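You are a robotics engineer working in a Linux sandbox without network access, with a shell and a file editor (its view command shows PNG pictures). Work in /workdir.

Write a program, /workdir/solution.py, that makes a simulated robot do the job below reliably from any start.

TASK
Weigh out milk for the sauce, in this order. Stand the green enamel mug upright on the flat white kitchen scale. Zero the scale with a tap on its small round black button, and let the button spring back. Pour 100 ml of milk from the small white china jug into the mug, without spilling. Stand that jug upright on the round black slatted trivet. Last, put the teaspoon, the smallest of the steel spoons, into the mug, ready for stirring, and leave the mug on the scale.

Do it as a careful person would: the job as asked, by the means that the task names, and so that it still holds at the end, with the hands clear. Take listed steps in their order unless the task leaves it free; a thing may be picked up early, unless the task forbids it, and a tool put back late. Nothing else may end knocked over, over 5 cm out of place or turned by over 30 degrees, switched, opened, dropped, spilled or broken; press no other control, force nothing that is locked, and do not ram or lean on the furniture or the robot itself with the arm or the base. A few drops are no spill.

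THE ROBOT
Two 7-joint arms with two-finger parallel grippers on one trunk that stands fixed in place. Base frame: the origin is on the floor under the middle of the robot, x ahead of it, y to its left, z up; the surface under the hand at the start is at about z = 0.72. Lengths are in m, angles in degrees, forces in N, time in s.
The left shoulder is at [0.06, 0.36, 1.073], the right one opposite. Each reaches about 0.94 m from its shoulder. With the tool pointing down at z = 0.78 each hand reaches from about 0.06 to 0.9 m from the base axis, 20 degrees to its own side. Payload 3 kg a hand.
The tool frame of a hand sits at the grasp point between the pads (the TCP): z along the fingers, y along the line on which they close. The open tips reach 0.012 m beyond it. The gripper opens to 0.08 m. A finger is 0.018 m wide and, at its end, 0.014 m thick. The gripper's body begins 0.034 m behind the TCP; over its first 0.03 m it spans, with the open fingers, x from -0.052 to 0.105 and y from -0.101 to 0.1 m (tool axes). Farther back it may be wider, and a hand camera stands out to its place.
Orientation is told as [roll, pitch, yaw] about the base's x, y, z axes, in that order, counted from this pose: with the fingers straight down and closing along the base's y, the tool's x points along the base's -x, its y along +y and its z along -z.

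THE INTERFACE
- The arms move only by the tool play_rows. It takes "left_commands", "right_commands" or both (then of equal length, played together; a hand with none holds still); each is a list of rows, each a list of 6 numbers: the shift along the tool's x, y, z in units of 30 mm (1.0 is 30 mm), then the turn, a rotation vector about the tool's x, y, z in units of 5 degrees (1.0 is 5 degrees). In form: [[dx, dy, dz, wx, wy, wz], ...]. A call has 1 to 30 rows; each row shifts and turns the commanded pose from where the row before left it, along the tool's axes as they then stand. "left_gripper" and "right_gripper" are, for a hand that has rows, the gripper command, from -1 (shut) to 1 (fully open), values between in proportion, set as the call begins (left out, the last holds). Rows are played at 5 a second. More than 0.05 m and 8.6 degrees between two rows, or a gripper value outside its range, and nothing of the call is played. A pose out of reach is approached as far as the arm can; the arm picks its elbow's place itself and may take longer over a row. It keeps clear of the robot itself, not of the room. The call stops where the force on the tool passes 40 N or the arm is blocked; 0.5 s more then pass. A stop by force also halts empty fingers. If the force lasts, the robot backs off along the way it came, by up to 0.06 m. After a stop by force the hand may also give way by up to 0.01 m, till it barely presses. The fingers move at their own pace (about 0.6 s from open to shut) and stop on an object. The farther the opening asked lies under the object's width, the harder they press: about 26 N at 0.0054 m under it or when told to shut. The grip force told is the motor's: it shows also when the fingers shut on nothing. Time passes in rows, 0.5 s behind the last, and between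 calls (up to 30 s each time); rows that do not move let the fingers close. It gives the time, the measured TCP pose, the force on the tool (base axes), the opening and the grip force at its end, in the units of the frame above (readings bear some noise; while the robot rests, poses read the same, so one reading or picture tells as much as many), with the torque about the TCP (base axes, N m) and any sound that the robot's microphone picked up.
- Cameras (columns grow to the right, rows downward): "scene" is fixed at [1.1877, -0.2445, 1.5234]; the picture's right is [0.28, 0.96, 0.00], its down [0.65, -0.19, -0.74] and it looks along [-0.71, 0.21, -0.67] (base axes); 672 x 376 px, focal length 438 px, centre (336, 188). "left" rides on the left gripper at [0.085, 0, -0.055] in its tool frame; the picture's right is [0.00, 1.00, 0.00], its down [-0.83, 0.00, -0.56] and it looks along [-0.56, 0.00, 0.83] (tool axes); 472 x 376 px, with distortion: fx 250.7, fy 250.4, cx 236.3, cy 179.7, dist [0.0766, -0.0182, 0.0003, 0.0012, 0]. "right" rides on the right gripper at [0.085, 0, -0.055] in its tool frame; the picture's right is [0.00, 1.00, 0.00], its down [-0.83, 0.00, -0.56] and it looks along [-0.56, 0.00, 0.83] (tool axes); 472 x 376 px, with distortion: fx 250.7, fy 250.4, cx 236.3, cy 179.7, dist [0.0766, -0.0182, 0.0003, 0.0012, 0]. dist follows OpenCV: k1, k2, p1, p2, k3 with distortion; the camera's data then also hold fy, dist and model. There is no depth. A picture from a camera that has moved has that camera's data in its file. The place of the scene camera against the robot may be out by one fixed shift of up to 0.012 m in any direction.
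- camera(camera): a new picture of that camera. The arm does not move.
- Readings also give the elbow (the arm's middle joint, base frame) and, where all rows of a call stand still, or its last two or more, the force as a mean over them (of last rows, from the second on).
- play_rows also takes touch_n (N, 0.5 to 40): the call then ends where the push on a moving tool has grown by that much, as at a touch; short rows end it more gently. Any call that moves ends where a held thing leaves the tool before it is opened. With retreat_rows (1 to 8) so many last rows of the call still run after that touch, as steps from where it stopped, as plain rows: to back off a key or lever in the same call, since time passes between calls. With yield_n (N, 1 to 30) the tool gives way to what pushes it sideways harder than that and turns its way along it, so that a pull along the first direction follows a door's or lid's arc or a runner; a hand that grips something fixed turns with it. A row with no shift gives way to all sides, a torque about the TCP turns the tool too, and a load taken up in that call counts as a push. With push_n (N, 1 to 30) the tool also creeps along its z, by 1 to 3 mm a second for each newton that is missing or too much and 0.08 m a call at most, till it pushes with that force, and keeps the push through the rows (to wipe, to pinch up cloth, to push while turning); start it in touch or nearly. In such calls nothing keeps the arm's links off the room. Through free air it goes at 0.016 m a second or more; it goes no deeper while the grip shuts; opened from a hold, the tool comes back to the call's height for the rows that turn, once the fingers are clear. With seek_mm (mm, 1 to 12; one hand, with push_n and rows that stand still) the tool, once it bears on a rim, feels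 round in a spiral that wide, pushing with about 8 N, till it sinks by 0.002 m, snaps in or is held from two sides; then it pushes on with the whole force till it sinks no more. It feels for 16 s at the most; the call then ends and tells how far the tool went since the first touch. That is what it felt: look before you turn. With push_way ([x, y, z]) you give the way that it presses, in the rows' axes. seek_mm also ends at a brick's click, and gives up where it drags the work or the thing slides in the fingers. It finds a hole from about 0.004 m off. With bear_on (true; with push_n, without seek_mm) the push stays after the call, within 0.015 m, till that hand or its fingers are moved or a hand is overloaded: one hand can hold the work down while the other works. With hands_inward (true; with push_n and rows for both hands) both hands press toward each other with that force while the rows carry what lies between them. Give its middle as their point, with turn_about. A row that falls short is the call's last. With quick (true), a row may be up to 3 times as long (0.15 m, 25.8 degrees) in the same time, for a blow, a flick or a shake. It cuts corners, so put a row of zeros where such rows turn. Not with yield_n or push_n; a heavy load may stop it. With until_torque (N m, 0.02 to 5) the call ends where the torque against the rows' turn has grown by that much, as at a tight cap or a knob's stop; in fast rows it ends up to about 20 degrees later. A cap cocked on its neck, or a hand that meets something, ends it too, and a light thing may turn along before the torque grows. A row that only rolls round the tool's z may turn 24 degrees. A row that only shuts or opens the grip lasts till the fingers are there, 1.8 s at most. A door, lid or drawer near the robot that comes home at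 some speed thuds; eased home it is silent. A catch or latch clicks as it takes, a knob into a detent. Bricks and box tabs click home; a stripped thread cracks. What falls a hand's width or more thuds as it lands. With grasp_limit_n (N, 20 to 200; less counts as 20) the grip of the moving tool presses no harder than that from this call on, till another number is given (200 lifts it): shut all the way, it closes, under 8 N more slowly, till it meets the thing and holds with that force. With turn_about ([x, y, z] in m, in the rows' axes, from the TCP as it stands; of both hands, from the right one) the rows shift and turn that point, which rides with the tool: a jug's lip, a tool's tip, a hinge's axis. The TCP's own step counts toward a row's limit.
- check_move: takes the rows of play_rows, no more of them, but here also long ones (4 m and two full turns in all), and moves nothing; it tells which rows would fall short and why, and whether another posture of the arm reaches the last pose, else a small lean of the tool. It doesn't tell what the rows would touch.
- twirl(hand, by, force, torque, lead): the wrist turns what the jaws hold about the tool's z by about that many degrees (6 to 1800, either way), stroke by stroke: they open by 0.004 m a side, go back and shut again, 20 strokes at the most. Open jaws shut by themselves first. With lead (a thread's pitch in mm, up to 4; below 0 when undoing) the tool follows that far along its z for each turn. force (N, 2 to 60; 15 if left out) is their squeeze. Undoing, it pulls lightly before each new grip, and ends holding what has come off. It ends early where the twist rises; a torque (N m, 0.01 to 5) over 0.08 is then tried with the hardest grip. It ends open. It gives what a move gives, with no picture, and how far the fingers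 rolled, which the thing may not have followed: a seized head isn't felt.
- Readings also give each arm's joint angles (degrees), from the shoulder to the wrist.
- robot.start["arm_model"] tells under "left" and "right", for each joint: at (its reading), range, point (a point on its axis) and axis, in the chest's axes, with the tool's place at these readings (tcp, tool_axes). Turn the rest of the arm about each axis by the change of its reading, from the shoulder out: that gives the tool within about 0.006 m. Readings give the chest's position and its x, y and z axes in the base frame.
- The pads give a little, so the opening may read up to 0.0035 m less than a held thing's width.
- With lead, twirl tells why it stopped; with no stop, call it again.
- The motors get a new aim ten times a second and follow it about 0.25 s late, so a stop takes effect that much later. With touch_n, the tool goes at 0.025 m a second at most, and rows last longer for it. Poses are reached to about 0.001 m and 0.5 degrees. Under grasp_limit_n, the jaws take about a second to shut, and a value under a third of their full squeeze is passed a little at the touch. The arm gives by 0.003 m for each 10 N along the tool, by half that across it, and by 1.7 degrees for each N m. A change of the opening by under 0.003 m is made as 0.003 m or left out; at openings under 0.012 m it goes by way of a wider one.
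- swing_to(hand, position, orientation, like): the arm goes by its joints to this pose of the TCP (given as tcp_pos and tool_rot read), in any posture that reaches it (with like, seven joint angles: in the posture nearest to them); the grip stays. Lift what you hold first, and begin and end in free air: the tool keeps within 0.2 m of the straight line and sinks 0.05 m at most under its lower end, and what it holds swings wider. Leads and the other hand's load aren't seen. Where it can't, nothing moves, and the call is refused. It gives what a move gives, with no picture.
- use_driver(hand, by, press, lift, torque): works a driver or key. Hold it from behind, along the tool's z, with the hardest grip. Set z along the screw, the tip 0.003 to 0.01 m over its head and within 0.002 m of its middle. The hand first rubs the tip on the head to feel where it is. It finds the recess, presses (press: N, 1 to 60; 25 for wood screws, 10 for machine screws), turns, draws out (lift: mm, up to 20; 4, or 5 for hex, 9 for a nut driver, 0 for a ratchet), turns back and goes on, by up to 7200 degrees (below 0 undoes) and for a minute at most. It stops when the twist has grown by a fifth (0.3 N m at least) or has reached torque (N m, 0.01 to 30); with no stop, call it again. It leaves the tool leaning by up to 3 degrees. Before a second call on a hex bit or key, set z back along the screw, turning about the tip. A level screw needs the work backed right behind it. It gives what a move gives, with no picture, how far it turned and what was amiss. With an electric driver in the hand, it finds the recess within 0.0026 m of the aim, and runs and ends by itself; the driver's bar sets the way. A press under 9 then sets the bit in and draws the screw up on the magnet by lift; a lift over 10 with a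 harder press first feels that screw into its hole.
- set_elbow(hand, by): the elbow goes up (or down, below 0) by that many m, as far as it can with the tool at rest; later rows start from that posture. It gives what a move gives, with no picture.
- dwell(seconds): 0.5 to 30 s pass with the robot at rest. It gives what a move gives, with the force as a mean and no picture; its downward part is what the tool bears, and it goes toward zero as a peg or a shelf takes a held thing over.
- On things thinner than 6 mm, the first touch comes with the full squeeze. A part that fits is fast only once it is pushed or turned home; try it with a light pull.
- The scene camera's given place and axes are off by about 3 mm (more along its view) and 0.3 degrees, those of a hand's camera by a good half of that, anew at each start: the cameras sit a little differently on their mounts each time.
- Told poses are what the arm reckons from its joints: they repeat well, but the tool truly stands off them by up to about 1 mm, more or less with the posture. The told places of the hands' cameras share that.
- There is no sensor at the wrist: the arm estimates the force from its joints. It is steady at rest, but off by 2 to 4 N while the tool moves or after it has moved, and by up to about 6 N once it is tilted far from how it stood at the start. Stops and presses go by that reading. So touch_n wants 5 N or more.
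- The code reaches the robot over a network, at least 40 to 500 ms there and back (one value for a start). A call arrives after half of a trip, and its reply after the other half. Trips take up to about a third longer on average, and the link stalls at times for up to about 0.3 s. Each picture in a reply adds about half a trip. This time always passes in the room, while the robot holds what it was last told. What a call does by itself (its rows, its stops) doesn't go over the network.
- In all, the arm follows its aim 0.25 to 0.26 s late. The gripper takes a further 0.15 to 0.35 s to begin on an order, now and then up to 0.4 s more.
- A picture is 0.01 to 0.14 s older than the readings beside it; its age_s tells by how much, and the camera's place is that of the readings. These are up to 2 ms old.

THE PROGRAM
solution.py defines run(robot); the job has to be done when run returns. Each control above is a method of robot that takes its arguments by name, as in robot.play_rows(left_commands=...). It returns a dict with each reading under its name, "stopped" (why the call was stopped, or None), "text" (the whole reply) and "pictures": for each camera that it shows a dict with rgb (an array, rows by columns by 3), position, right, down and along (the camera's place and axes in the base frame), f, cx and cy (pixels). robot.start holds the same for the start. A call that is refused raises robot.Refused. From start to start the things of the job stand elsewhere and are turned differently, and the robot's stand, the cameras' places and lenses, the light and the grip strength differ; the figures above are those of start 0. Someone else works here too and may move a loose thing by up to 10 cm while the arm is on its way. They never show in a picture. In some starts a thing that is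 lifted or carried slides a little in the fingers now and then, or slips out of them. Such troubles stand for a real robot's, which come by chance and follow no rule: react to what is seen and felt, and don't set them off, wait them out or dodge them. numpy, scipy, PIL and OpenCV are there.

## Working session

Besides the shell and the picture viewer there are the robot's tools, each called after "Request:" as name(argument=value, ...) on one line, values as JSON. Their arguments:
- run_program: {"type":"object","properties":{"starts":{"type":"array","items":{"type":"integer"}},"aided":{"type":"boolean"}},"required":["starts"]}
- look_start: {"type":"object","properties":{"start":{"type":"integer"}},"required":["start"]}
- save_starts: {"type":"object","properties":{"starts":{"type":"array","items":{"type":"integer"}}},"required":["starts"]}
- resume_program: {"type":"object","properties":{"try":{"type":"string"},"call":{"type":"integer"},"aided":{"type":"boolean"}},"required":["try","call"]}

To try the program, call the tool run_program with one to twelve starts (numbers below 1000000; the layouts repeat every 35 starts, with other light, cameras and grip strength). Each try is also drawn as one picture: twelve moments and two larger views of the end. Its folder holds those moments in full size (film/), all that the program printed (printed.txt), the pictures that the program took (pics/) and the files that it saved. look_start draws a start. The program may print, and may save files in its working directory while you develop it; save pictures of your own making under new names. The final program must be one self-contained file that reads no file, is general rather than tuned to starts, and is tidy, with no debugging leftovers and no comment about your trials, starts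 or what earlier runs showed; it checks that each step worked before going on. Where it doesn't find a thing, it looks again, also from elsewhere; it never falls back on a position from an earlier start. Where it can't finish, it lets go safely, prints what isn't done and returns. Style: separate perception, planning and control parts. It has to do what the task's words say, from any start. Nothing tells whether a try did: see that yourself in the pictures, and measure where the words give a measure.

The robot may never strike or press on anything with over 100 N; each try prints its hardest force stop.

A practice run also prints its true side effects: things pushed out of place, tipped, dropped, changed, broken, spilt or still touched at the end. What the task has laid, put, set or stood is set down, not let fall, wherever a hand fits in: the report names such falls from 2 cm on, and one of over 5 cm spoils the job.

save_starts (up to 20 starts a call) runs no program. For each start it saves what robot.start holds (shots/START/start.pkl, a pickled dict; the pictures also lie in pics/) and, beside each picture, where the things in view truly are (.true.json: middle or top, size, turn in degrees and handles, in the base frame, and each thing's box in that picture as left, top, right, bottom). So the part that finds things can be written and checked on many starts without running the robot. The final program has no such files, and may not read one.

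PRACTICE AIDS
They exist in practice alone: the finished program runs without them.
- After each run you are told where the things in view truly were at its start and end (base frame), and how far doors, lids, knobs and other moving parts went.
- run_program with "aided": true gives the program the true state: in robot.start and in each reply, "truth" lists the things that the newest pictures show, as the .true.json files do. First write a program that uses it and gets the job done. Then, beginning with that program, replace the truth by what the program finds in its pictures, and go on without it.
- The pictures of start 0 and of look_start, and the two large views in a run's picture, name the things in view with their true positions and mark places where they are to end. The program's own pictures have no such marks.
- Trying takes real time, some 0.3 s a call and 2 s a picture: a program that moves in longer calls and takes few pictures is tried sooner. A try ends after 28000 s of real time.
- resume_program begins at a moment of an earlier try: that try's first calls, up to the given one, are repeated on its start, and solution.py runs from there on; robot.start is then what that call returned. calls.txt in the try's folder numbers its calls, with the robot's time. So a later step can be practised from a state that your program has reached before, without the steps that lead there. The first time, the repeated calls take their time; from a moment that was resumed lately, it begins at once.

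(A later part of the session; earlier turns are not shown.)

```bash
cd /workdir && ls && cat build.sh && wc -l src/*.py && cat src/a_head.py src/b1_see.py
```

```text
build.sh
dev
pics
runs
shots
solution.py
src
start0
view
#!/bin/bash
# build.sh dev | final
cd /workdir
if [ "$1" = dev ]; then cat src/*.py dev/truthlib.py dev/wrap.py > solution.py; else cat src/*.py > solution.py; fi
python -c "import ast;ast.parse(open('solution.py').read())" && wc -l solution.py
  203 src/a_head.py
  369 src/b1_see.py
  103 src/b2_relief.py
   61 src/b3_display.py
   65 src/b4_scene.py
  485 src/c_plan.py
   98 src/d1_rig.py
  279 src/d2_work.py
  222 src/d3_job.py
 1885 total
"""Weigh out milk: mug onto the scale, tare, pour 100 ml, jug onto the trivet, teaspoon into the mug.

A pose is [x, y, z, roll, pitch, yaw] in the base frame, in metres and degrees. A thing's frame
sits in the middle of its foot with z up; x points to the mug's handle, the jug's spout, the
spoon's bowl and away from the scale's display. The hand's frame sits at the TCP with z toward
the wrist and the camera on its -x side.
"""
from collections import namedtuple
from contextlib import suppress
from functools import cache
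from itertools import product

import cv2
import numpy as np
from scipy import ndimage
from scipy.interpolate import CubicSpline, interp1d
from scipy.spatial import cKDTree
from scipy.spatial.transform import Rotation

# ======================================================================================
# Dimensions and geometry
# ======================================================================================

SIDES = ("left", "right")
TABLE = 0.72
MILK_GRAMS = 103  # 100 ml at 1.03 g/ml

MUG_WALL, MUG_RIM, MUG_HEIGHT, MUG_FLOOR = 0.040, 0.043, 0.080, 0.003
MUG_HANDLE = [(0.040, 0.066), (0.052, 0.070), (0.064, 0.067), (0.072, 0.057), (0.073, 0.047),
              (0.067, 0.035), (0.054, 0.026), (0.040, 0.023)]
JUG_PROFILE = [(0.028, 0.0), (0.0335, 0.016), (0.0375, 0.035), (0.0355, 0.052), (0.031, 0.070),
               (0.0295, 0.080), (0.030, 0.090), (0.031, 0.100)]
JUG_HANDLE = [(-0.030, 0.083), (-0.044, 0.087), (-0.058, 0.083), (-0.068, 0.074), (-0.071, 0.063),
              (-0.066, 0.048), (-0.053, 0.034), (-0.037, 0.029)]
JUG_LIP = np.array([0.040, 0.0, 0.100])
# Along the spoon: x, half width, height.
SPOON_PROFILE = np.array([
    (-0.070, 0.0030, 0.001), (-0.066, 0.0045, 0.001), (-0.045, 0.0040, 0.003), (-0.010, 0.0028, 0.009),
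    (0.015, 0.0022, 0.013), (0.023, 0.0030, 0.012), (0.028, 0.0085, 0.012), (0.036, 0.0128, 0.012),
    (0.046, 0.0143, 0.012), (0.056, 0.0128, 0.012), (0.064, 0.0090, 0.012), (0.070, 0.0020, 0.012)])
SCALE_HALF, SCALE_CORNER, SCALE_HEIGHT = (0.110, 0.085), 0.018, 0.018
SCALE_PAN = np.array([0.018, 0.0, SCALE_HEIGHT])
SCALE_BUTTON = np.array([-0.086, -0.055, SCALE_HEIGHT + 0.003])
SCALE_DISPLAY = np.array([-0.086, 0.0, SCALE_HEIGHT])
DISPLAY_HALF = (0.012, 0.030)
TRIVET_RADIUS, TRIVET_HEIGHT = 0.090, 0.018

TOOL_AXES = np.diag([-1.0, 1.0, -1.0])  # the robot's tool axes in the hand's frame
CAMERA_PLACE = np.array([-0.085, 0.0, 0.055])
CAMERA_SLANT = 34.2
FINGER_REACH = 0.012
FULL_OPENING = 0.08
UP = np.array([0.0, 0.0, 1.0])


class Setback(Exception):
    """Something is not as expected; the step is to be taken up again."""


class Unfinished(Exception):
    """A step cannot be completed."""


def make_pose(position, roll=0.0, pitch=0.0, yaw=0.0):
    return np.array([*position, roll, pitch, yaw], float)


def axes(pose):
    """Rotation matrices of one pose or of an array of poses."""
    angles = np.radians(np.asarray(pose)[..., 3:])
    (cr, cp, cy), (sr, sp, sy) = np.moveaxis(np.cos(angles), -1, 0), np.moveaxis(np.sin(angles), -1, 0)
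    cells = [cy * cp, cy * sp * sr - sy * cr, cy * sp * cr + sy * sr,
             sy * cp, sy * sp * sr + cy * cr, sy * sp * cr - cy * sr,
             -sp, cp * sr, cp * cr]
    return np.stack(cells, -1).reshape(angles.shape[:-1] + (3, 3))


def pose_from(position, matrix):
    angles = [np.arctan2(matrix[..., 2, 1], matrix[..., 2, 2]), -np.arcsin(np.clip(matrix[..., 2, 0], -1, 1)),
              np.arctan2(matrix[..., 1, 0], matrix[..., 0, 0])]
    return np.concatenate([position, np.degrees(np.stack(angles, -1))], -1)


def to_world(pose, points):
    return np.asarray(points) @ axes(pose).T + pose[:3]


def compose(outer, inner):
    """A pose given in the frame of another, or of each of an array of others, in the base frame."""
    turn = axes(outer)
    return pose_from(outer[..., :3] + turn @ inner[:3], turn @ axes(inner))


def invert(pose):
    back = axes(pose).T
    return pose_from(-back @ pose[:3], back)


def raised(pose, by):
    return pose + [0, 0, by, 0, 0, 0]


def at_height(pose, z):
    return raised(pose, z - pose[2])


def at_yaw(pose, yaw):
    return np.r_[pose[:5], yaw]


def wrap(angle):
    return (angle + 180.0) % 360.0 - 180.0


def heading(angle):
    angle = np.radians(angle)
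    return np.stack([np.cos(angle), np.sin(angle), np.zeros_like(angle)], -1)


def bearing(vector):
    return np.degrees(np.arctan2(vector[1], vector[0]))


def flat_distance(a, b):
    return np.hypot(a[0] - b[0], a[1] - b[1])


def angle_between(a, b):
    """Angle between the orientations of two poses, or of one and each of an array."""
    return np.degrees(np.arccos(np.clip(((axes(a) * axes(b)).sum((-2, -1)) - 1) / 2, -1, 1)))


def near(a, b, distance, angle):
    return np.linalg.norm(a[:3] - b[:3]) <= distance and angle_between(a, b) <= angle


def tilt_of(pose):
    return np.degrees(np.arccos(np.clip(axes(pose)[2, 2], -1, 1)))


def unwrapped(poses):
    """The poses as an array in which each angle follows the one before it the short way."""
    path = np.array(poses, float)
    path[1:, 3:] = path[0, 3:] + np.cumsum(wrap(np.diff(path[:, 3:], axis=0)), axis=0)
    return path


def ring(radius, z, count=36):
    return radius * heading(np.arange(count) * 360.0 / count) + z * UP


def box_points(xs, ys, zs, spacing=0.008):
    """Points that cover the sides and the underside of a box."""
    ticks = [np.linspace(a, b, int(np.ceil(abs(b - a) / spacing)) + 1) for a, b in (xs, ys, zs)]
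    points = np.array(list(product(*ticks)))
    return points[np.isin(points[:, 0], xs) | np.isin(points[:, 1], ys) | (points[:, 2] == zs[0])]


def finger_points(opening):
    inner = opening / 2
    one = np.vstack([box_points((-0.009, 0.009), (inner, inner + 0.014), (-FINGER_REACH, 0.012)),
                     box_points((-0.011, 0.011), (inner + 0.002, inner + 0.026), (0.016, 0.035))])
    return np.vstack([one, one * [1, -1, 1]])


def jug_ring(radius, z, count=36):
    """A level section of the jug's outside, drawn out to the spout near the top."""
    angles = wrap(np.arange(count) * 360.0 / count)
    spout = (JUG_LIP[0] - JUG_PROFILE[-1][0]) * np.clip((z - 0.078) / 0.022, 0, 1)
    return (radius + spout * np.exp(-(np.abs(angles) / 24.0) ** 1.6))[:, None] * heading(angles) + z * UP


def handle_points(curve, half_width):
    return np.array([(x, y, z) for x, z in curve for y in (-half_width, half_width)])


HAND_BODY = np.vstack([box_points((-0.031, 0.031), (-0.103, 0.103), (0.035, 0.105), 0.012),
                       box_points((0.031, 0.052), (-0.021, 0.021), (0.043, 0.081)),
                       box_points((-0.106, -0.068), (-0.016, 0.016), (0.036, 0.082), 0.012),
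                       box_points((-0.068, -0.031), (-0.006, 0.006), (0.062, 0.095), 0.012),
                       ring(0.05, 0.14, 12), ring(0.055, 0.2, 12)])
# The solid parts of each thing that is carried, as points in its own frame.
SOLIDS = {
    "mug": np.vstack([ring(MUG_WALL, 0), ring(MUG_RIM, MUG_HEIGHT), handle_points(MUG_HANDLE, 0.008)]),
    "jug": np.vstack([jug_ring(np.interp(z, *np.array(JUG_PROFILE).T[::-1]), z, 24)
                      for z in np.linspace(0, 0.1, 15)] + [handle_points(JUG_HANDLE, 0.008)]),
    "spoon": np.vstack([SPOON_PROFILE * [1, side, 1] for side in (-1, 1)] + [[0.046, 0, 0]]),
}

# Discs (x, y, radius, height) that cover each thing, seen from above.
FOOTPRINTS = {
    "mug": [(0, 0, MUG_RIM, MUG_HEIGHT), (0.050, 0, 0.012, 0.074), (0.066, 0, 0.012, 0.07)],
    "jug": [(0, 0, 0.039, 0.1), (-0.046, 0, 0.012, 0.092), (-0.064, 0, 0.012, 0.087)],
    "spoon": [(x, 0, 0.008, 0.012) for x in np.arange(-0.065, 0.03, 0.01)] + [(0.048, 0, 0.02, 0.014)],
    "scale": [(x, y, 0.043, SCALE_HEIGHT) for x in np.linspace(-0.074, 0.074, 5) for y in (-0.048, 0, 0.048)],
    "trivet": [(0, 0, TRIVET_RADIUS, TRIVET_HEIGHT)],
}
# Discs (radius, height over the thing's foot) that cover a carried thing and the hand, seen from below.
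UNDERSIDES = {
    "mug": [(0.045, 0), (0.08, 0.02), (0.12, 0.045), (0.15, 0.085)],
    "jug": [(0.042, 0), (0.078, 0.024), (0.115, 0.115)],
    "spoon": [(0.08, 0), (0.155, 0.025)],
}


# ======================================================================================
# Perception
# ======================================================================================

class View:
    """A picture from a hand's camera, with the geometry to look up points of the room in it."""

    def __init__(self, picture, hand, opening, camera_offset=(0, 0, 0)):
        self.origin = picture["position"] + axes(hand) @ camera_offset
        self.axes = np.array([picture[name] for name in ("right", "down", "along")], float)
        self.focal = np.array([picture["f"], picture.get("fy", picture["f"])], float)
        self.centre = np.array([picture["cx"], picture["cy"]], float) - 0.5
        self.lens = [float(k) for k in picture.get("dist", np.zeros(5))]
        self.rgb = np.asarray(picture["rgb"], np.float32)
        red, green, blue = np.moveaxis(np.log(cv2.GaussianBlur(self.rgb, (0, 0), 0.6) + 6), 2, 0)
        shown = np.ones(red.shape, np.float32)
        for side, piece in product((1, -1), FINGER_PIECES):
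            corners = self.project(to_world(hand, (piece + [0, opening / 2, 0]) * [1, side, 1]))
            cv2.fillConvexPoly(shown, cv2.convexHull(corners.round().astype(np.int32)), 0)
        # Coolness, greenness and lightness; their differences do not depend on the light's colour.
        self.tones = np.dstack([blue - red, green - (red + blue) / 2, (red + green + blue) / 3,
                                cv2.erode(shown, np.ones((5, 5)))])
        self.wood = self._find_wood()

    def _find_wood(self):
        """Mask of the bare table top, which is the warmest of the tones that cover much of it."""
        tones = self.sample(self.tones, Relief.places[60:150:2, 40:260:2] + TABLE * UP).reshape(-1, 4)
        tones = tones if tones[:, 3].sum() > 600 else self.tones[::4, ::4].reshape(-1, 4)
        tones = tones[tones[:, 3] > 0.999]
        typical = np.median(tones[np.abs(tones[:, 0] - np.percentile(tones[:, 0], 30)) < 0.07], axis=0)
        cool, green, light, _ = np.moveaxis(cv2.GaussianBlur(self.tones, (0, 0), 0.7) - typical, 2, 0)
        return ((cool > -0.24) & (cool < 0.14) & (np.abs(green) < 0.07) & (light > -0.9)).astype(np.float32)

    def project(self, points):
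        local = ((points - self.origin) @ self.axes.T).astype(np.float32)
        x, y = np.moveaxis(np.clip(local[..., :2] / np.maximum(local[..., 2:], 1e-3), -1.3, 1.3), -1, 0)
        k1, k2, p1, p2, k3 = self.lens
        rr = x * x + y * y
        gain = 1 + rr * (k1 + rr * (k2 + rr * k3)) + 2 * (p1 * y + p2 * x)
        return (np.stack([x * gain + p2 * rr, y * gain + p1 * rr], -1) * self.focal + self.centre).astype(np.float32)

    def sample(self, image, points):
        """The image's values at a two-dimensional array of points; zero outside the picture."""
        return cv2.remap(image, self.project(points), None, cv2.INTER_LINEAR)

    def silhouette(self, things, balls=()):
        """Mask of the pixels that the things and the balls (centre, radius) cover, with a margin."""
        shapes = [to_world(pose, outline.pieces) for kind, pose in things.items() for outline in OUTLINES[kind]]
        shapes += [[centre + radius * BALL] for centre, radius in balls if (centre - self.origin) @ self.axes[2] > radius]
        mask = np.zeros(self.wood.shape, np.uint8)
        for shape in shapes:
            for piece in self.project(np.array(shape)):
                cv2.fillConvexPoly(mask, cv2.convexHull(piece.round().astype(np.int32)), 1)
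        return cv2.dilate(mask, np.ones((9, 9))) > 0

    def hide(self, things, balls=()):
        """Leave what the things and the balls cover out of all further look-ups."""
        self.tones[self.silhouette(things, balls), 3] = 0

    def verdicts(self, things):
        """For each pixel: -1 for bare table, 1 for clutter, 0 for the fingers and the known things."""
        other = ndimage.binary_opening(self.wood < 0.5, np.ones((2, 2)))
        other |= ndimage.binary_fill_holes(ndimage.binary_closing(other, iterations=2))
        return (np.where(other, ~self.silhouette(things), -1) * (self.tones[..., 3] > 0.5)).astype(np.float32)

    def pixel_size(self, point):
        return np.linalg.norm(point[:3] - self.origin) / self.focal[0]

    def outline(self, pieces, spacing):
        """Points on the outline of a union of convex pieces, and the outward directions there."""
        local = (pieces - self.origin) @ self.axes.T
        depth = np.maximum(local[..., 2], 0.01)
        flat = np.clip(local[..., :2] / depth[..., None], -3, 3)
        low, high = np.clip([flat.min((0, 1)), flat.max((0, 1))], -1.1, 1.1)
        zoom = 400 / max((high - low).max(), 0.01)
        canvas = np.zeros((408, 408), np.uint8)
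        for piece in ((flat - low) * zoom + 4) * 16:
            cv2.fillConvexPoly(canvas, cv2.convexHull(piece.astype(np.int32)), 1, shift=4)
        step = max(2, int(spacing / depth.mean() * zoom))
        found = [np.zeros((0, 4))]
        for chain in cv2.findContours(canvas, cv2.RETR_LIST, cv2.CHAIN_APPROX_NONE)[0]:
            chain = chain[:, 0]
            along = (np.roll(chain, -4, 0) - np.roll(chain, 4, 0))[::step]
            if len(chain) > 30:
                found.append(np.c_[(chain[::step] - 4) / zoom + low, -along[:, 1], along[:, 0]])
        found = np.vstack(found)
        nearest = cKDTree(flat.reshape(-1, 2)).query(found[:, :2])[1]
        points = np.c_[found[:, :2], np.ones(len(found))] * depth.reshape(-1, 1)[nearest]
        outward = found[:, 2:] / np.maximum(np.linalg.norm(found[:, 2:], axis=1, keepdims=True), 1e-6)
        return points @ self.axes + self.origin, outward @ self.axes[:2]


def rings(count, *sections):
    return np.vstack([ring(radius, z, count) for radius, z in sections])


def joined(sections):
    """Convex pieces that link each section of a shape to the next."""
    return np.array([np.vstack(pair) for pair in zip(sections, sections[1:])])


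def smoothed(curve):
    """Points along a smooth line through the points of a curve in the x-z plane."""
    knots = np.arange(len(curve))
    return np.insert(CubicSpline(knots, curve)(np.linspace(0, knots[-1], 2 * len(curve))), 1, 0, axis=1)


def strap(curve, half_width, half_thickness):
    """Pieces of a handle that follows such a curve."""
    blob = np.array([(x, y, z) for x, z in half_thickness * ring(1, 0, 12)[:, :2] for y in (-half_width, half_width, 0)])
< truncated lines 341-347 >
...tack([np.linspace(a, b, 6, endpoint=False) for a, b in zip(rim, np.roll(rim, -1, 0))])
    return joined([rim + low * UP, rim + high * UP])


def hoop(radius, z, thickness):
    section = thickness * ring(1, 0, 12)[:, [0, 2, 1]] + [radius, 0, z]
    return joined([to_world(make_pose((0, 0, 0), yaw=yaw), section) for yaw in range(0, 361, 10)])


BALL = np.vstack([ring(np.sqrt(1 - z * z), z, 10) for z in (-0.9, -0.5, 0, 0.5, 0.9)])
OPEN_PAD = np.array(list(product((-0.0062, 0.0082), (0.0395, 0.0501), (-0.0118, 0.0047))))
FINGER_PIECES = [np.array(list(product((-0.009, 0.009), (0, 0.015), (-0.011, 0.012)))),
                 np.array([(x, y, z) for x in (-0.012, 0.012)
                           for y, z in ((0, 0.008), (0.017, 0), (0.031, 0.035), (0.033, 0.07), (0.003, 0.07))])]

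# How tones rise from outside an outline to inside it: weights of coolness, greenness, lightness.
PALE, DARK, GREEN, ENAMEL, STEEL, SHADED, GLASS = np.array(
    [(4, 0, 1.5), (1, 0, -4), (1, 7, -0.8), (3, -10, 1.5), (6, 0, 0), (0, 0, -6), (5, 10, -4)], float)

# An outline is that of some convex pieces, with the tone step across it, how deep inside that tone
# is probed, and its share of the score. A beacon has pairs of points in and around a thing that
# serve from any side; tried on a grid of some spacing, it places the thing's anchor within the slack.
Outline = namedtuple("Outline", "pieces tone depth share")
Beacon = namedtuple("Beacon", "inside outside tone spacing slack")
OUTLINES = {
    "mug": [Outline(np.vstack([joined([ring(MUG_WALL - 0.003, 0), ring(MUG_WALL, 0.006), ring(MUG_WALL, 0.04),
                                       ring(MUG_WALL, MUG_HEIGHT - 0.004), ring(MUG_RIM + 0.001, MUG_HEIGHT - 0.001)]),
                               strap(MUG_HANDLE, 0.006, 0.0012)]), GREEN, 0.003, 0.45),
            Outline(hoop(MUG_RIM, MUG_HEIGHT - 0.0007, 0.0014), DARK, 0.0014, 0.25),
            Outline(ring(MUG_RIM - 0.0014, MUG_HEIGHT)[None], ENAMEL, 0.008, 0.3)],
    "jug": [Outline(np.vstack([joined([jug_ring(radius, z) for radius, z in JUG_PROFILE]),
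                               strap(JUG_HANDLE, 0.006, 0.0045)]), PALE, 0.004, 0.85),
            Outline(jug_ring(JUG_PROFILE[-1][0] - 0.003, 0.1)[None], SHADED, 0.002, 0.15)],
    "spoon": [Outline(joined([ring(1, 0, 8)[:, [2, 0, 1]] * [0, half, 0.001] + [x, 0, z] for x, half, z in part]),
                      STEEL, 0.002, 0.5) for part in (SPOON_PROFILE[:6], SPOON_PROFILE[5:])],
    "scale": [Outline(slab(SCALE_HALF, SCALE_CORNER, 0.004, SCALE_HEIGHT), PALE, 0.012, 0.76),
              Outline((SCALE_BUTTON + ring(0.009, -0.0005))[None], DARK, 0.002, 0.12),
              Outline(SCALE_DISPLAY + slab(DISPLAY_HALF, 0.001, 0, 0), GLASS, 0.002, 0.12)],
    "trivet": [Outline(joined([ring(TRIVET_RADIUS, z, 72) for z in (TRIVET_HEIGHT - 0.006, TRIVET_HEIGHT)]),
                       DARK, 0.006, 1.0)],
    "pads": [Outline(np.array([OPEN_PAD, OPEN_PAD * [1, -1, 1]]), SHADED / 2, 0.003, 1.0)],
}
BEACONS = {
    "mug": [Beacon(rings(12, (0.037, 0.008), (0.04, 0.04), (0.04, 0.065), (0.043, 0.079)),
                   rings(12, (0.062, 0.0), (0.062, 0.04), (0.062, 0.085), (0.03, 0.08)),
                   np.array([1.5, 7.0, -1.5]), 0.008, 0.02),
            Beacon(rings(12, (0.043, 0.079), (0.043, 0.079)), rings(12, (0.037, 0.08), (0.049, 0.08)),
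                   SHADED / 2, 0.003, 0.004)],
    "jug": [Beacon(rings(10, (0.026, 0.02), (0.026, 0.05), (0.026, 0.09)),
                   rings(10, (0.056, 0.0), (0.056, 0.05), (0.056, 0.11)), PALE, 0.008, 0.018)],
    "spoon": [Beacon(rings(12, (0.005, 0.01), (0.009, 0.01)), ring(0.029, 0.005, 24), STEEL, 0.005, 0.01)],
    "scale": [Beacon(rings(12, (0.04, 0.018), (0.072, 0.018)), ring(0.135, 0.0, 24), PALE, 0.008, 0.036)],
    "trivet": [Beacon(ring(0.084, 0.016, 24), ring(0.105, 0.0, 24), DARK, 0.008, 0.015)],
}
ANCHORS = {kind: np.array([0.046 * (kind == "spoon"), 0, 0]) for kind in BEACONS}
Sighting = namedtuple("Sighting", "score pose")
UNSEEN = Sighting(0.0, np.zeros(6))


def best_of(sightings):
    return max(sightings, key=lambda sighting: sighting.score)


def contrast(view, inside, outside, weights):
    """For each row of point pairs: summed agreement with the expected tone steps, and pairs seen."""
    inner, outer = view.sample(view.tones, inside), view.sample(view.tones, outside)
    seen = np.minimum(inner[..., 3], outer[..., 3]) > 0.999
    return (np.tanh((inner - outer)[..., :3] @ weights) * seen).sum(-1), seen.sum(-1)


def outline_votes(kind, views, pose, reach, frame, shifts):
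    """For each outline: its share, and for each shift its agreement and the part seen, in whole outlines."""
    turns = axes(frame) @ axes(shifts) @ axes(frame).T
    pivots = to_world(frame, shifts[:, :3])[:, None]
    for pieces, weights, depth, share in OUTLINES[kind]:
        votes, most = np.zeros((2, len(shifts))), 1
        for view in views:
            points, outward = view.outline(to_world(pose, pieces), max(0.002, reach / 2, 2.5 * view.pixel_size(pose)))
            if len(points):
                width = max(reach, 1.2 * view.pixel_size(pose))
                pair = [(points + by * outward - frame[:3]) @ turns.transpose(0, 2, 1) + pivots
                        for by in (-min(width, depth), width)]
                votes += contrast(view, *pair, weights)
                most = max(most, len(points))
        yield share, *votes / most


def outline_scores(kind, views, pose, reach, frame=None, shifts=np.zeros((1, 6))):
    """How well the thing's outlines lie on edges, for each shift of its pose within the frame.

    An outline is marked down if much of it is out of view.
    """
    votes = outline_votes(kind, views, pose, reach, pose if frame is None else frame, shifts)
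    return sum(share * agreement / np.maximum(seen, 0.65) for share, agreement, seen in votes)


def glimpse(kind, view, pose):
    """Scores of just the part of a thing that is in view, at its pose and elsewhere, and that part's size."""
    shifts = level_shifts(0.09, 61)
    here = np.hypot(*shifts.T[:2]) < 0.012
    votes = outline_votes(kind, [view], pose, 0.002 if kind == "mug" else 0.004, pose, shifts)
    agreement, seen = sum(share * np.array(pair) for share, *pair in votes)
    part = seen[here].mean()
    scores = agreement / np.maximum(seen, max(part, 0.1))
    return scores[here].max(), scores[~here].max(), part


def fit(kind, views, pose, frame=None, free=(0, 1, 5), span=(0.012, 12.0), rounds=4):
    """Slide and turn a pose, along the free coordinates of a frame, till its outlines fit best."""
    free = free[:2] if kind == "trivet" else free
    grid = np.array(list(product(np.linspace(-1, 1, 7), repeat=len(free))))
    shifts = np.zeros((len(grid), 6))
    shifts[:, free] = grid * np.repeat(span, 3)[list(free)]
    for stage in range(rounds):
        pivot = pose if frame is None else frame
        scaled = shifts / 2.2 ** stage
        scores = outline_scores(kind, views, pose, max(0.0012, span[0] / 2.5 / 2 ** stage), pivot, scaled)
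        weights = np.exp((scores - scores.max()) / 0.01)
        pose = compose(compose(pivot, weights @ scaled / weights.sum()), compose(invert(pivot), pose))
    return Sighting(outline_scores(kind, views, pose, 0.002)[0], pose)


def likely_places(kind, beacon, views, foot, centre, half):
    """The places within a box at which a beacon answers, the likeliest first."""
    xs, ys = (c + np.arange(-h, h, beacon.spacing) for c, h in zip(centre, half))
    places = np.array(list(product(xs, ys, [foot])))
    agreement, seen = np.zeros((2, len(places)))
    for view, part in product(views, np.array_split(np.arange(len(places)), len(places) // 8000 + 1)):
        outside = places[part, None] + beacon.outside
        more, pairs = contrast(view, places[part, None] + beacon.inside, outside, beacon.tone)
        agreement[part] += more * (view.sample(view.wood, outside).mean(1) ** 2 if kind == "spoon" else 1)
        seen[part] += pairs
    scores = (agreement / (seen + 0.3 * len(beacon.inside))).reshape(len(xs), len(ys))
    peaks = np.flatnonzero((scores == ndimage.maximum_filter(scores, 7)) & (scores > 0.1))
    return places[peaks[np.argsort(-scores.flat[peaks])]]


def level_shifts(half, count):
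    return np.pad(list(product(np.linspace(-half, half, count), repeat=2)), ((0, 0), (0, 4)))


def best_turns(kind, views, place, slack, count):
    """The best rough poses of a thing with its anchor near a place, each turned another way."""
    shifts = level_shifts(slack, 5)
    poses = [make_pose(place - ANCHORS[kind][0] * heading(yaw), yaw=yaw)
             for yaw in np.arange(0.0, 360, {"trivet": 360, "spoon": 8}.get(kind, 12))]
    table = np.array([outline_scores(kind, views, pose, slack / 2, pose, shifts) for pose in poses])
    scores = table.max(1)
    scores[scores < ndimage.maximum_filter1d(scores, 5, mode="wrap")] = -1
    return [compose(poses[i], shifts[table[i].argmax()]) for i in np.argsort(-scores)[:count]]


def with_handle(views, mug, last=None):
    """The mug's pose, turned to where a thin green line shows beside it; as it last was if none does."""
    turns = np.linspace(at_yaw(mug, -180), at_yaw(mug, 180), 120, endpoint=False)
    lines = smoothed(MUG_HANDLE)[1:-1] @ axes(turns).transpose(0, 2, 1) + mug[:3]
    body = to_world(mug, rings(24, (MUG_WALL + 0.003, 0), (MUG_RIM + 0.002, MUG_HEIGHT)))
    scores = np.zeros(len(turns)) if last is None else 0.1 * np.exp(-(angle_between(last, turns) / 25) ** 2)
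    for view in views:
        disc = cv2.getStructuringElement(cv2.MORPH_ELLIPSE, [2 * int(0.01 / view.pixel_size(raised(mug, 0.05))) + 1] * 2)
        thin = cv2.morphologyEx(cv2.GaussianBlur(view.tones[..., 1], (0, 0), 0.7), cv2.MORPH_TOPHAT, disc)
        shown = cv2.fillConvexPoly(view.tones[..., 3].copy(), cv2.convexHull(view.project(body).astype(np.int32)), 0)
        green = np.minimum(view.sample(cv2.dilate(thin, np.ones((3, 3))), lines) / 0.15, 1)
        scores += ((green - 0.4) * (view.sample(shown, lines) > 0.99)).mean(1)
    return turns[ndimage.uniform_filter1d(scores, 3, mode="wrap").argmax()]


def doubt(kind, view, pose):
    """How much speaks for a look-alike.

    Such are a bigger spoon, whose steel goes on past an end of the teaspoon or beside its neck,
    a trivet without bare table around it, and a scale that turns its display away from the robot.
    """
    if kind == "spoon":
        past, *sides = (to_world(pose, [[(end * x, y, 0.005) for x in (0.078, 0.084, 0.09)] for end in (-1, 1)])
                        for y in (0, -0.025, 0.025))
        beside, afar = (to_world(pose, [list(product((0.004, 0.011, 0.018), (-y, y), (0.012,)))])
                        for y in (0.0035 + 2.2 * view.pixel_size(pose), 0.02))
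        longer = np.min([contrast(view, past, side, STEEL)[0] for side in sides], 0).max() / 3
        return max(0, longer) + max(0, contrast(view, beside, afar, STEEL)[0][0] / 5)
    if kind == "trivet":
        around = to_world(pose, ring(TRIVET_RADIUS + 0.015, 0.01)[None])
        return (view.sample(view.tones, around)[..., 3] * (1 - view.sample(view.wood, around))).mean()
    return 0.3 * (kind == "scale" and abs(wrap(pose[5])) > 120)


def vetted(kind, views, sighting):
    doubts = sum(doubt(kind, view, sighting.pose) for view in views) / max(1, len(views))
    return sighting._replace(score=sighting.score * max(0, 1 - 0.5 * doubts))


def refit(kind, view, pose):
    """The fit of a thing at about its place, turned as before unless another way fits clearly better."""
    kept = best_of(vetted(kind, [view], fit(kind, [view], pose, span=span)) for span in ((0.012, 12.0), (0.003, 3.0)))
    turn = best_turns(kind, [view], to_world(kept.pose, ANCHORS[kind]), 0.004, 1)[0]
    turned = vetted(kind, [view], fit(kind, [view], turn, span=(0.004, 9.0)))
    return turned if turned.score > kept.score + 0.04 else kept


def corroborated(kind, views, sighting):
    """Score a sighting by the two views that show it best, allowing each camera a small error of its own."""
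    scores = sorted(vetted(kind, [view], fit(kind, [view], sighting.pose, span=(0.003, 2.0), rounds=2)).score
                    for view in views)
    return sighting._replace(score=np.mean(scores[-2:]))


def search(kind, views, foot=TABLE, centre=(0.58, 0.0), half=(0.42, 0.66), count=8):
    """The best fit of a thing that stands within a box, turned any way."""
    rough, sightings = [], [UNSEEN]
    for beacon in BEACONS[kind]:
        for place in likely_places(kind, beacon, views, foot, centre, half)[:count // len(BEACONS[kind])]:
            showing = [view for view in views if view.sample(view.tones, place + ring(0.03, 0.02, 6)[None])[..., 3].any()]
            pose = best_turns(kind, showing, place, beacon.slack, 1)[0]
            sighting = fit(kind, showing, pose, span=(0.6 * beacon.slack, 9.0), rounds=3)
            rough.append((vetted(kind, showing, sighting), showing))
    for sighting, showing in sorted(rough, key=lambda pair: -pair[0].score)[:3]:
        turns = best_turns(kind, showing, to_world(sighting.pose, ANCHORS[kind]), 0.004, 2)
        sighting = best_of(vetted(kind, showing, fit(kind, showing, pose, span=(0.005, 9.0))) for pose in turns)
        sightings.append(corroborated(kind, views, sighting))
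    return best_of(sightings)


def camera_offset(picture, hand, elsewhere):
    """How far, in the hand's frame, a camera sits from its told place, going by the open finger pads.

    A second picture, taken elsewhere, makes up for dark things behind the dark pads.
    """
    view = View(dict(picture, rgb=np.maximum(picture["rgb"], elsewhere["rgb"])), hand, FULL_OPENING)
    view.tones[..., 3] = 1
    pads = fit("pads", [view], hand, free=(0, 1, 2), rounds=5)
    return -to_world(invert(hand), pads.pose[:3]) * (pads.score > 0.5)


def fit_hold(kind, view, hand, hold, margin):
    """The hand's pose in the frame of the thing it holds, which may have slid or swung between the pads.

    A change counts only if it betters the score by the margin. The jug may also have sagged till
    it hangs by its rim, which lets it swing any way.
    """
    def shifted(sag=0.0, swing=0.0):
        return compose(compose(hand, make_pose(-sag * UP, pitch=swing)), invert(hold))

    along_pads, across_pads = (0, 2, 4), (1, 3, 5)
    best = best_of([Sighting(outline_scores(kind, [view], shifted(), 0.002)[0] + margin, shifted())]
                   + [fit(kind, [view], shifted(swing=swing), hand, along_pads, (0.009, 12.0), 5) for swing in (0, -16, 16)])
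    if kind == "jug" and best.score < 0.7:
        sagged = Sighting(0.0, shifted(sag=0.016))
        for free in (across_pads, along_pads) * 2:
            sagged = fit(kind, [view], sagged.pose, hand, free, (0.006, 9.0))
        best = sagged if sagged.score > best.score + 0.1 else best
    return Sighting(best.score, compose(invert(best.pose), hand))
```

```bash
cd /workdir && cat src/b2_relief.py src/b3_display.py src/b4_scene.py
```

```text
class Relief:
    """Heights of what stands on the table, and where its top is bare."""

    CELL = 0.005
    CORNER = np.array([0.1, -0.8])
    SHAPE = (200, 320)
    CLEARANCE = 0.02  # under what is carried
    ROUTE_LEGS = 10
    places = np.dstack([*(np.indices(SHAPE) * CELL + CORNER[:, None, None]), np.zeros(SHAPE)])

    def __init__(self, heights, clear):
        self.heights, self.clear = heights, clear

    @classmethod
    def cells(cls, points):
        index = np.round((np.asarray(points)[..., :2] - cls.CORNER) / cls.CELL).astype(int)
        return tuple(np.moveaxis(np.clip(index, 0, np.array(cls.SHAPE) - 1), -1, 0))

    def with_things(self, things):
        """A copy that also holds the given things, with sloping margins around everything."""
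        heights, clear = self.heights.copy(), self.clear.copy()
        for kind, pose in sorted(things.items(), key=lambda item: item[1][2]):
            local = (self.places - pose[:3] * [1, 1, 0]) @ axes(make_pose((0, 0, 0), yaw=pose[5]))
            for x, y, radius, top in FOOTPRINTS[kind]:
                inside = np.hypot(local[..., 0] - x, local[..., 1] - y) < radius
                heights[inside], clear[inside] = pose[2] + top, False
        offsets = np.hypot(*(np.indices((9, 9)) - 4)) * self.CELL
        return Relief(ndimage.grey_dilation(heights, structure=-4 * np.maximum(0, offsets - 0.003)), clear)

    def gap(self, points):
        """Least height of the points over what is under them."""
        return (points[:, 2] - self.heights[self.cells(points)]).min()

    @cache
    def floor(self, kind):
        """The height at which a thing, turned any way, can be carried over each cell."""
        tops = np.maximum(self.heights, TABLE + 0.03 * ~ndimage.binary_closing(self.clear, iterations=2))
        spans = [(2 * round(radius / self.CELL) + 1, height) for radius, height in UNDERSIDES[kind]]
        return self.CLEARANCE + np.max([cv2.dilate(tops, cv2.getStructuringElement(cv2.MORPH_ELLIPSE, (span, span)))
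                                        - height for span, height in spans], 0)

    @cache
    def routes(self, kind, start, end):
        """Costs and waypoints of the straight way, and of a bent one if that stays lower and over bare table."""
        shares, way = np.linspace(0, 1, 4 * self.ROUTE_LEGS + 1)[:, None], np.subtract(end, start)
        routes = []
        for bend in (0, -0.12, 0.12, -0.25, 0.25, -0.4, 0.4):
            line = start + shares * way + bend * np.sin(np.pi * shares) * np.cross(UP, way)
            line[:, 2] = ndimage.maximum_filter1d(self.floor(kind)[self.cells(line)], 9)
            cost = 20 * (line[:, 2].mean() - TABLE) + 1 - self.clear[self.cells(line)].mean() + abs(bend)
            routes.append((cost, line[::4]))
        return [routes[i] for i in {0, np.argmin([cost for cost, _ in routes])}]

    def _room(self):
        """How far the bare table reaches around each cell."""
        return ndimage.distance_transform_edt(ndimage.binary_closing(self.clear)) * self.CELL

    def free_spots(self, radius):
        """Places on a coarse grid with bare table all around."""
        return self.places[::8, ::8][self._room()[::8, ::8] > radius] + TABLE * UP

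    def clearing(self, kind, point):
        """A wide stretch of bare table near the point, at the height that takes a thing straight there."""
        costs = flat_distance(np.moveaxis(self.places, 2, 0), point) + 4 * np.maximum(0, 0.13 - self._room())
        place = self.places[np.unravel_index(costs.argmin(), self.SHAPE)]
        return place + self.floor(kind)[self.cells(np.linspace(place, point, 40))].max() * UP


class Carver:
    """Builds the relief of the clutter: the space through which no view sees bare table."""

    LEVELS = TABLE + np.arange(0.0, 0.091, 0.01)

    def __init__(self, views, things):
        ground = Relief.places + TABLE * UP
        shown = sum(view.sample(view.tones, ground)[..., 3] > 0.999 for view in views)
        bare = sum(view.sample(view.wood * view.tones[..., 3], ground) > 0.5 for view in views)
        broad = ndimage.binary_opening(bare > 0.74 * shown, iterations=5)
        parts = ndimage.label(broad)[0]
        largest = np.argwhere(parts == np.bincount(parts[broad], minlength=1).argmax())
        hull = cv2.convexHull(largest[:, ::-1].astype(np.int32))
        self.top = cv2.fillConvexPoly(np.zeros(Relief.SHAPE, np.uint8), hull, 1) > 0
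        self.inland = ndimage.binary_erosion(np.maximum.accumulate(self.top), iterations=8, border_value=1)
        self.free, self.filled = np.zeros((2, len(self.LEVELS), *Relief.SHAPE))
        for view in views:
            self.add(view, things)

    def add(self, view, things):
        verdicts = view.verdicts(things)
        for free, filled, z in zip(self.free, self.filled, self.LEVELS):
            points = Relief.places + z * UP
            behind = view.origin + (points - view.origin) * (view.origin[2] - TABLE) / max(view.origin[2] - z, 0.01)
            votes = view.sample(verdicts, points)
            free += votes < -0.9
            filled += (votes > 0.1) & self.inland[Relief.cells(behind)]

    def relief(self):
        solid = (self.filled > 1 + 3 * self.free) & self.inland
        heights = np.where(solid, self.LEVELS[:, None, None] + 0.01, TABLE).max(0)
        heights = ndimage.grey_opening(heights, 3)
        return Relief(heights, self.top & (self.filled[0] <= 1.5 * self.free[0]) & (heights <= TABLE))


class Display:
    """Reads the scale by matching its display against drawings of all the numbers it may show."""

    VALUES = np.arange(-20, 400)
    PIXEL, SHAPE, LEEWAY = 0.0005, (44, 112), 11
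    UNIT, BASELINE = 0.000217, -26  # of the glyphs' coordinates
    TEXT_WIDTH = 0.0515  # longer texts are shrunk to this
    # Each glyph's width and its strokes, as x, y, x, y, ...
    GLYPHS = {
        "0": (55.6, [28, 64, 41, 57, 45, 34, 41, 12, 28, 5, 15, 12, 11, 34, 15, 57, 28, 64]),
        "1": (55.6, [12, 51, 30, 63], [30, 63, 30, 6], [11, 5, 48, 5]),
        "2": (55.6, [11, 52, 17, 61, 28, 64, 39, 60, 43, 50, 38, 38, 25, 27, 14, 16, 10, 6], [10, 5, 47, 5]),
        "3": (55.6, [11, 53, 17, 61, 28, 64, 39, 61, 43, 51, 38, 41, 24, 36],
              [24, 35, 39, 31, 45, 20, 39, 8, 28, 5, 16, 8, 10, 17]),
        "4": (55.6, [39, 5, 39, 64], [36, 63, 7, 20], [7, 19, 50, 19]),
        "5": (55.6, [45, 63, 15, 63], [15, 63, 13, 35], [13, 35, 29, 41, 41, 36, 45, 23, 40, 9, 28, 5, 16, 8, 11, 15]),
        "6": (55.6, [43, 57, 30, 64, 17, 58, 11, 40, 11, 25, 16, 10, 29, 5, 41, 10, 45, 22, 41, 35, 29, 40, 12, 31]),
        "7": (55.6, [9, 63, 45, 63], [45, 62, 32, 40, 24, 21, 22, 5]),
        "8": (55.6, [28, 37, 15, 42, 12, 52, 17, 62, 28, 65, 39, 62, 44, 52, 41, 42, 28, 37],
              [28, 36, 14, 31, 10, 20, 15, 8, 28, 4, 41, 8, 46, 20, 42, 31, 28, 36]),
        "9": (55.6, [12, 12, 26, 5, 39, 11, 45, 29, 45, 44, 39, 59, 27, 64, 15, 59, 10, 46, 15, 33, 26, 28, 44, 37]),
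        "g": (61.1, [46, 36, 28, 49, 15, 42, 11, 27, 15, 12, 28, 5, 46, 18],
              [48, 48, 48, 24, 47, 1, 43, -11, 31, -16, 19, -14, 14, -8]),
        "-": (33.3, [10, 26, 24, 26]),
        " ": (27.8,),
    }

    def __init__(self):
        curves = {sign: [CubicSpline(np.linspace(0, 1, len(s) // 2), np.reshape(s, (-1, 2)))(np.linspace(0, 1, 30))
                         for s in strokes] for sign, (_, *strokes) in self.GLYPHS.items()}
        self.patterns = self._normalised(np.array([self._drawing(f"{value} g", curves) for value in self.VALUES]))

    def _drawing(self, text, curves):
        canvas = np.zeros(np.multiply(self.SHAPE, 4), np.uint8)
        width = sum(self.GLYPHS[sign][0] for sign in text)
        zoom = min(self.UNIT, self.TEXT_WIDTH / width) * 4 / self.PIXEL
        pen = np.array([-width / 2, self.BASELINE])
        for sign in text:
            lines = [(pen + curve) * [zoom, -zoom] + np.divide(canvas.shape[::-1], 2) for curve in curves[sign]]
            cv2.polylines(canvas, [line.astype(np.int32) for line in lines], False, 255, round(12 * zoom))
            pen[0] += self.GLYPHS[sign][0]
        small = cv2.resize(canvas, self.SHAPE[::-1], interpolation=cv2.INTER_AREA)
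        return cv2.GaussianBlur(small.astype(np.float32), (0, 0), 1.3)

    @staticmethod
    def _normalised(images):
        rows = images.reshape(-1, images.shape[-2] * images.shape[-1])
        rows = rows - rows.mean(1, keepdims=True)
        return rows / np.maximum(np.linalg.norm(rows, axis=1, keepdims=True), 1e-6)

    def read(self, view, scale):
        """The grams shown, or None if the display is not legible."""
        shape = np.add(self.SHAPE, 2 * self.LEEWAY)
        down, right = (np.indices(shape) - (shape[:, None, None] - 1) / 2) * self.PIXEL
        grey = view.sample(view.rgb, to_world(scale, SCALE_DISPLAY + np.dstack([-down, -right, 0 * down]))).mean(2)
        ink = 1 - grey / np.maximum(ndimage.grey_closing(grey, 13), 1)
        windows = self._normalised(np.lib.stride_tricks.sliding_window_view(ink, self.SHAPE))
        scores = (windows @ self.patterns.T).max(0)
        return int(self.VALUES[scores.argmax()]) if scores.max() > 0.85 else None


class Scene:
    """What is known about the things of the job and the clutter around them."""

    # Least scores at which a fit is believed where the thing is expected, at which it is believed
    # anywhere else, and at which no better one is sought.
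    LIKELY = {"mug": 0.36, "jug": 0.45, "spoon": 0.5, "scale": 0.5, "trivet": 0.5}
    CLEAR = {"mug": 0.45, "jug": 0.55, "spoon": 0.56, "scale": 0.6, "trivet": 0.62}
    SURE = {"mug": 0.5, "jug": 0.7, "spoon": 0.7, "scale": 0.7, "trivet": 0.65}
    GLIMPSED = {"mug": 0.2, "scale": 0.42, "trivet": 0.38}  # the same for a part that shows where it should
    HELD = {"mug": 0.36, "jug": 0.38}  # the same for a new hold in the fingers; the spoon is too thin to tell
    BASES = {"scale": SCALE_HEIGHT, "trivet": TRIVET_HEIGHT}

    def __init__(self):
        self.things = {}
        self.missing = ["scale", "trivet", "mug", "jug", "spoon"]
        self.carver = None

    def find_missing(self, views, bars):
        """Search the whole table for the missing things."""
        for kind in list(self.missing):
            self._adopt(kind, views, self._search(kind, views), bars[kind])
        if not self.missing and self.carver is None:
            self.carver = Carver(views, self.things)

    def track(self, kind, view):
        """Find a thing again at or near its last place; if the view does not show it, it is missing."""
        last = self.things[kind]
        sighting = refit(kind, view, last)
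        if sighting.score < self.SURE[kind]:
            nearby = self._search(kind, [view], centre=last[:2], half=(0.16, 0.16), count=4)
            sighting = nearby if nearby.score > sighting.score + 0.04 else sighting
        bars = self.LIKELY if flat_distance(sighting.pose, last) < 0.02 else self.CLEAR
        return self._adopt(kind, [view], sighting, bars[kind])

    def in_place(self, kind, view):
        """Whether a thing is still at its place, going by the part in view; None if that is too small."""
        here, elsewhere, part = glimpse(kind, view, self.things[kind])
        return bool(here > max(self.GLIMPSED[kind], elsewhere - 0.04)) if part > 0.15 else None

    def carries(self, base, pose):
        """Whether something at this pose stands on the scale or the trivet."""
        return flat_distance(pose, self.things[base]) < SCALE_HALF[1]

    def relief(self, without=None):
        return self.carver.relief().with_things({kind: pose for kind, pose in self.things.items() if kind != without})

    def _search(self, kind, views, **box):
        """The best fit of a thing on the bare table within a box, or on the scale or the trivet."""
        sightings = [search(kind, views, **box)]
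        for base, height in self.BASES.items():
            if kind in SOLIDS and base in self.things:
                on_base = search(kind, views, TABLE + height, self.things[base][:2], (0.09, 0.09), 4)
                sightings = [sighting for sighting in sightings if not self.carries(base, sighting.pose)]
                sightings.append(on_base if self.carries(base, on_base.pose) else UNSEEN)
        return best_of(sightings)

    def _adopt(self, kind, views, sighting, bar):
        self.missing = [other for other in self.missing if other != kind]
        if sighting.score >= bar:
            self.things[kind] = with_handle(views, sighting.pose, self.things.get(kind)) if kind == "mug" else sighting.pose
        else:
            self.missing.append(kind)
        return sighting.score >= bar
```

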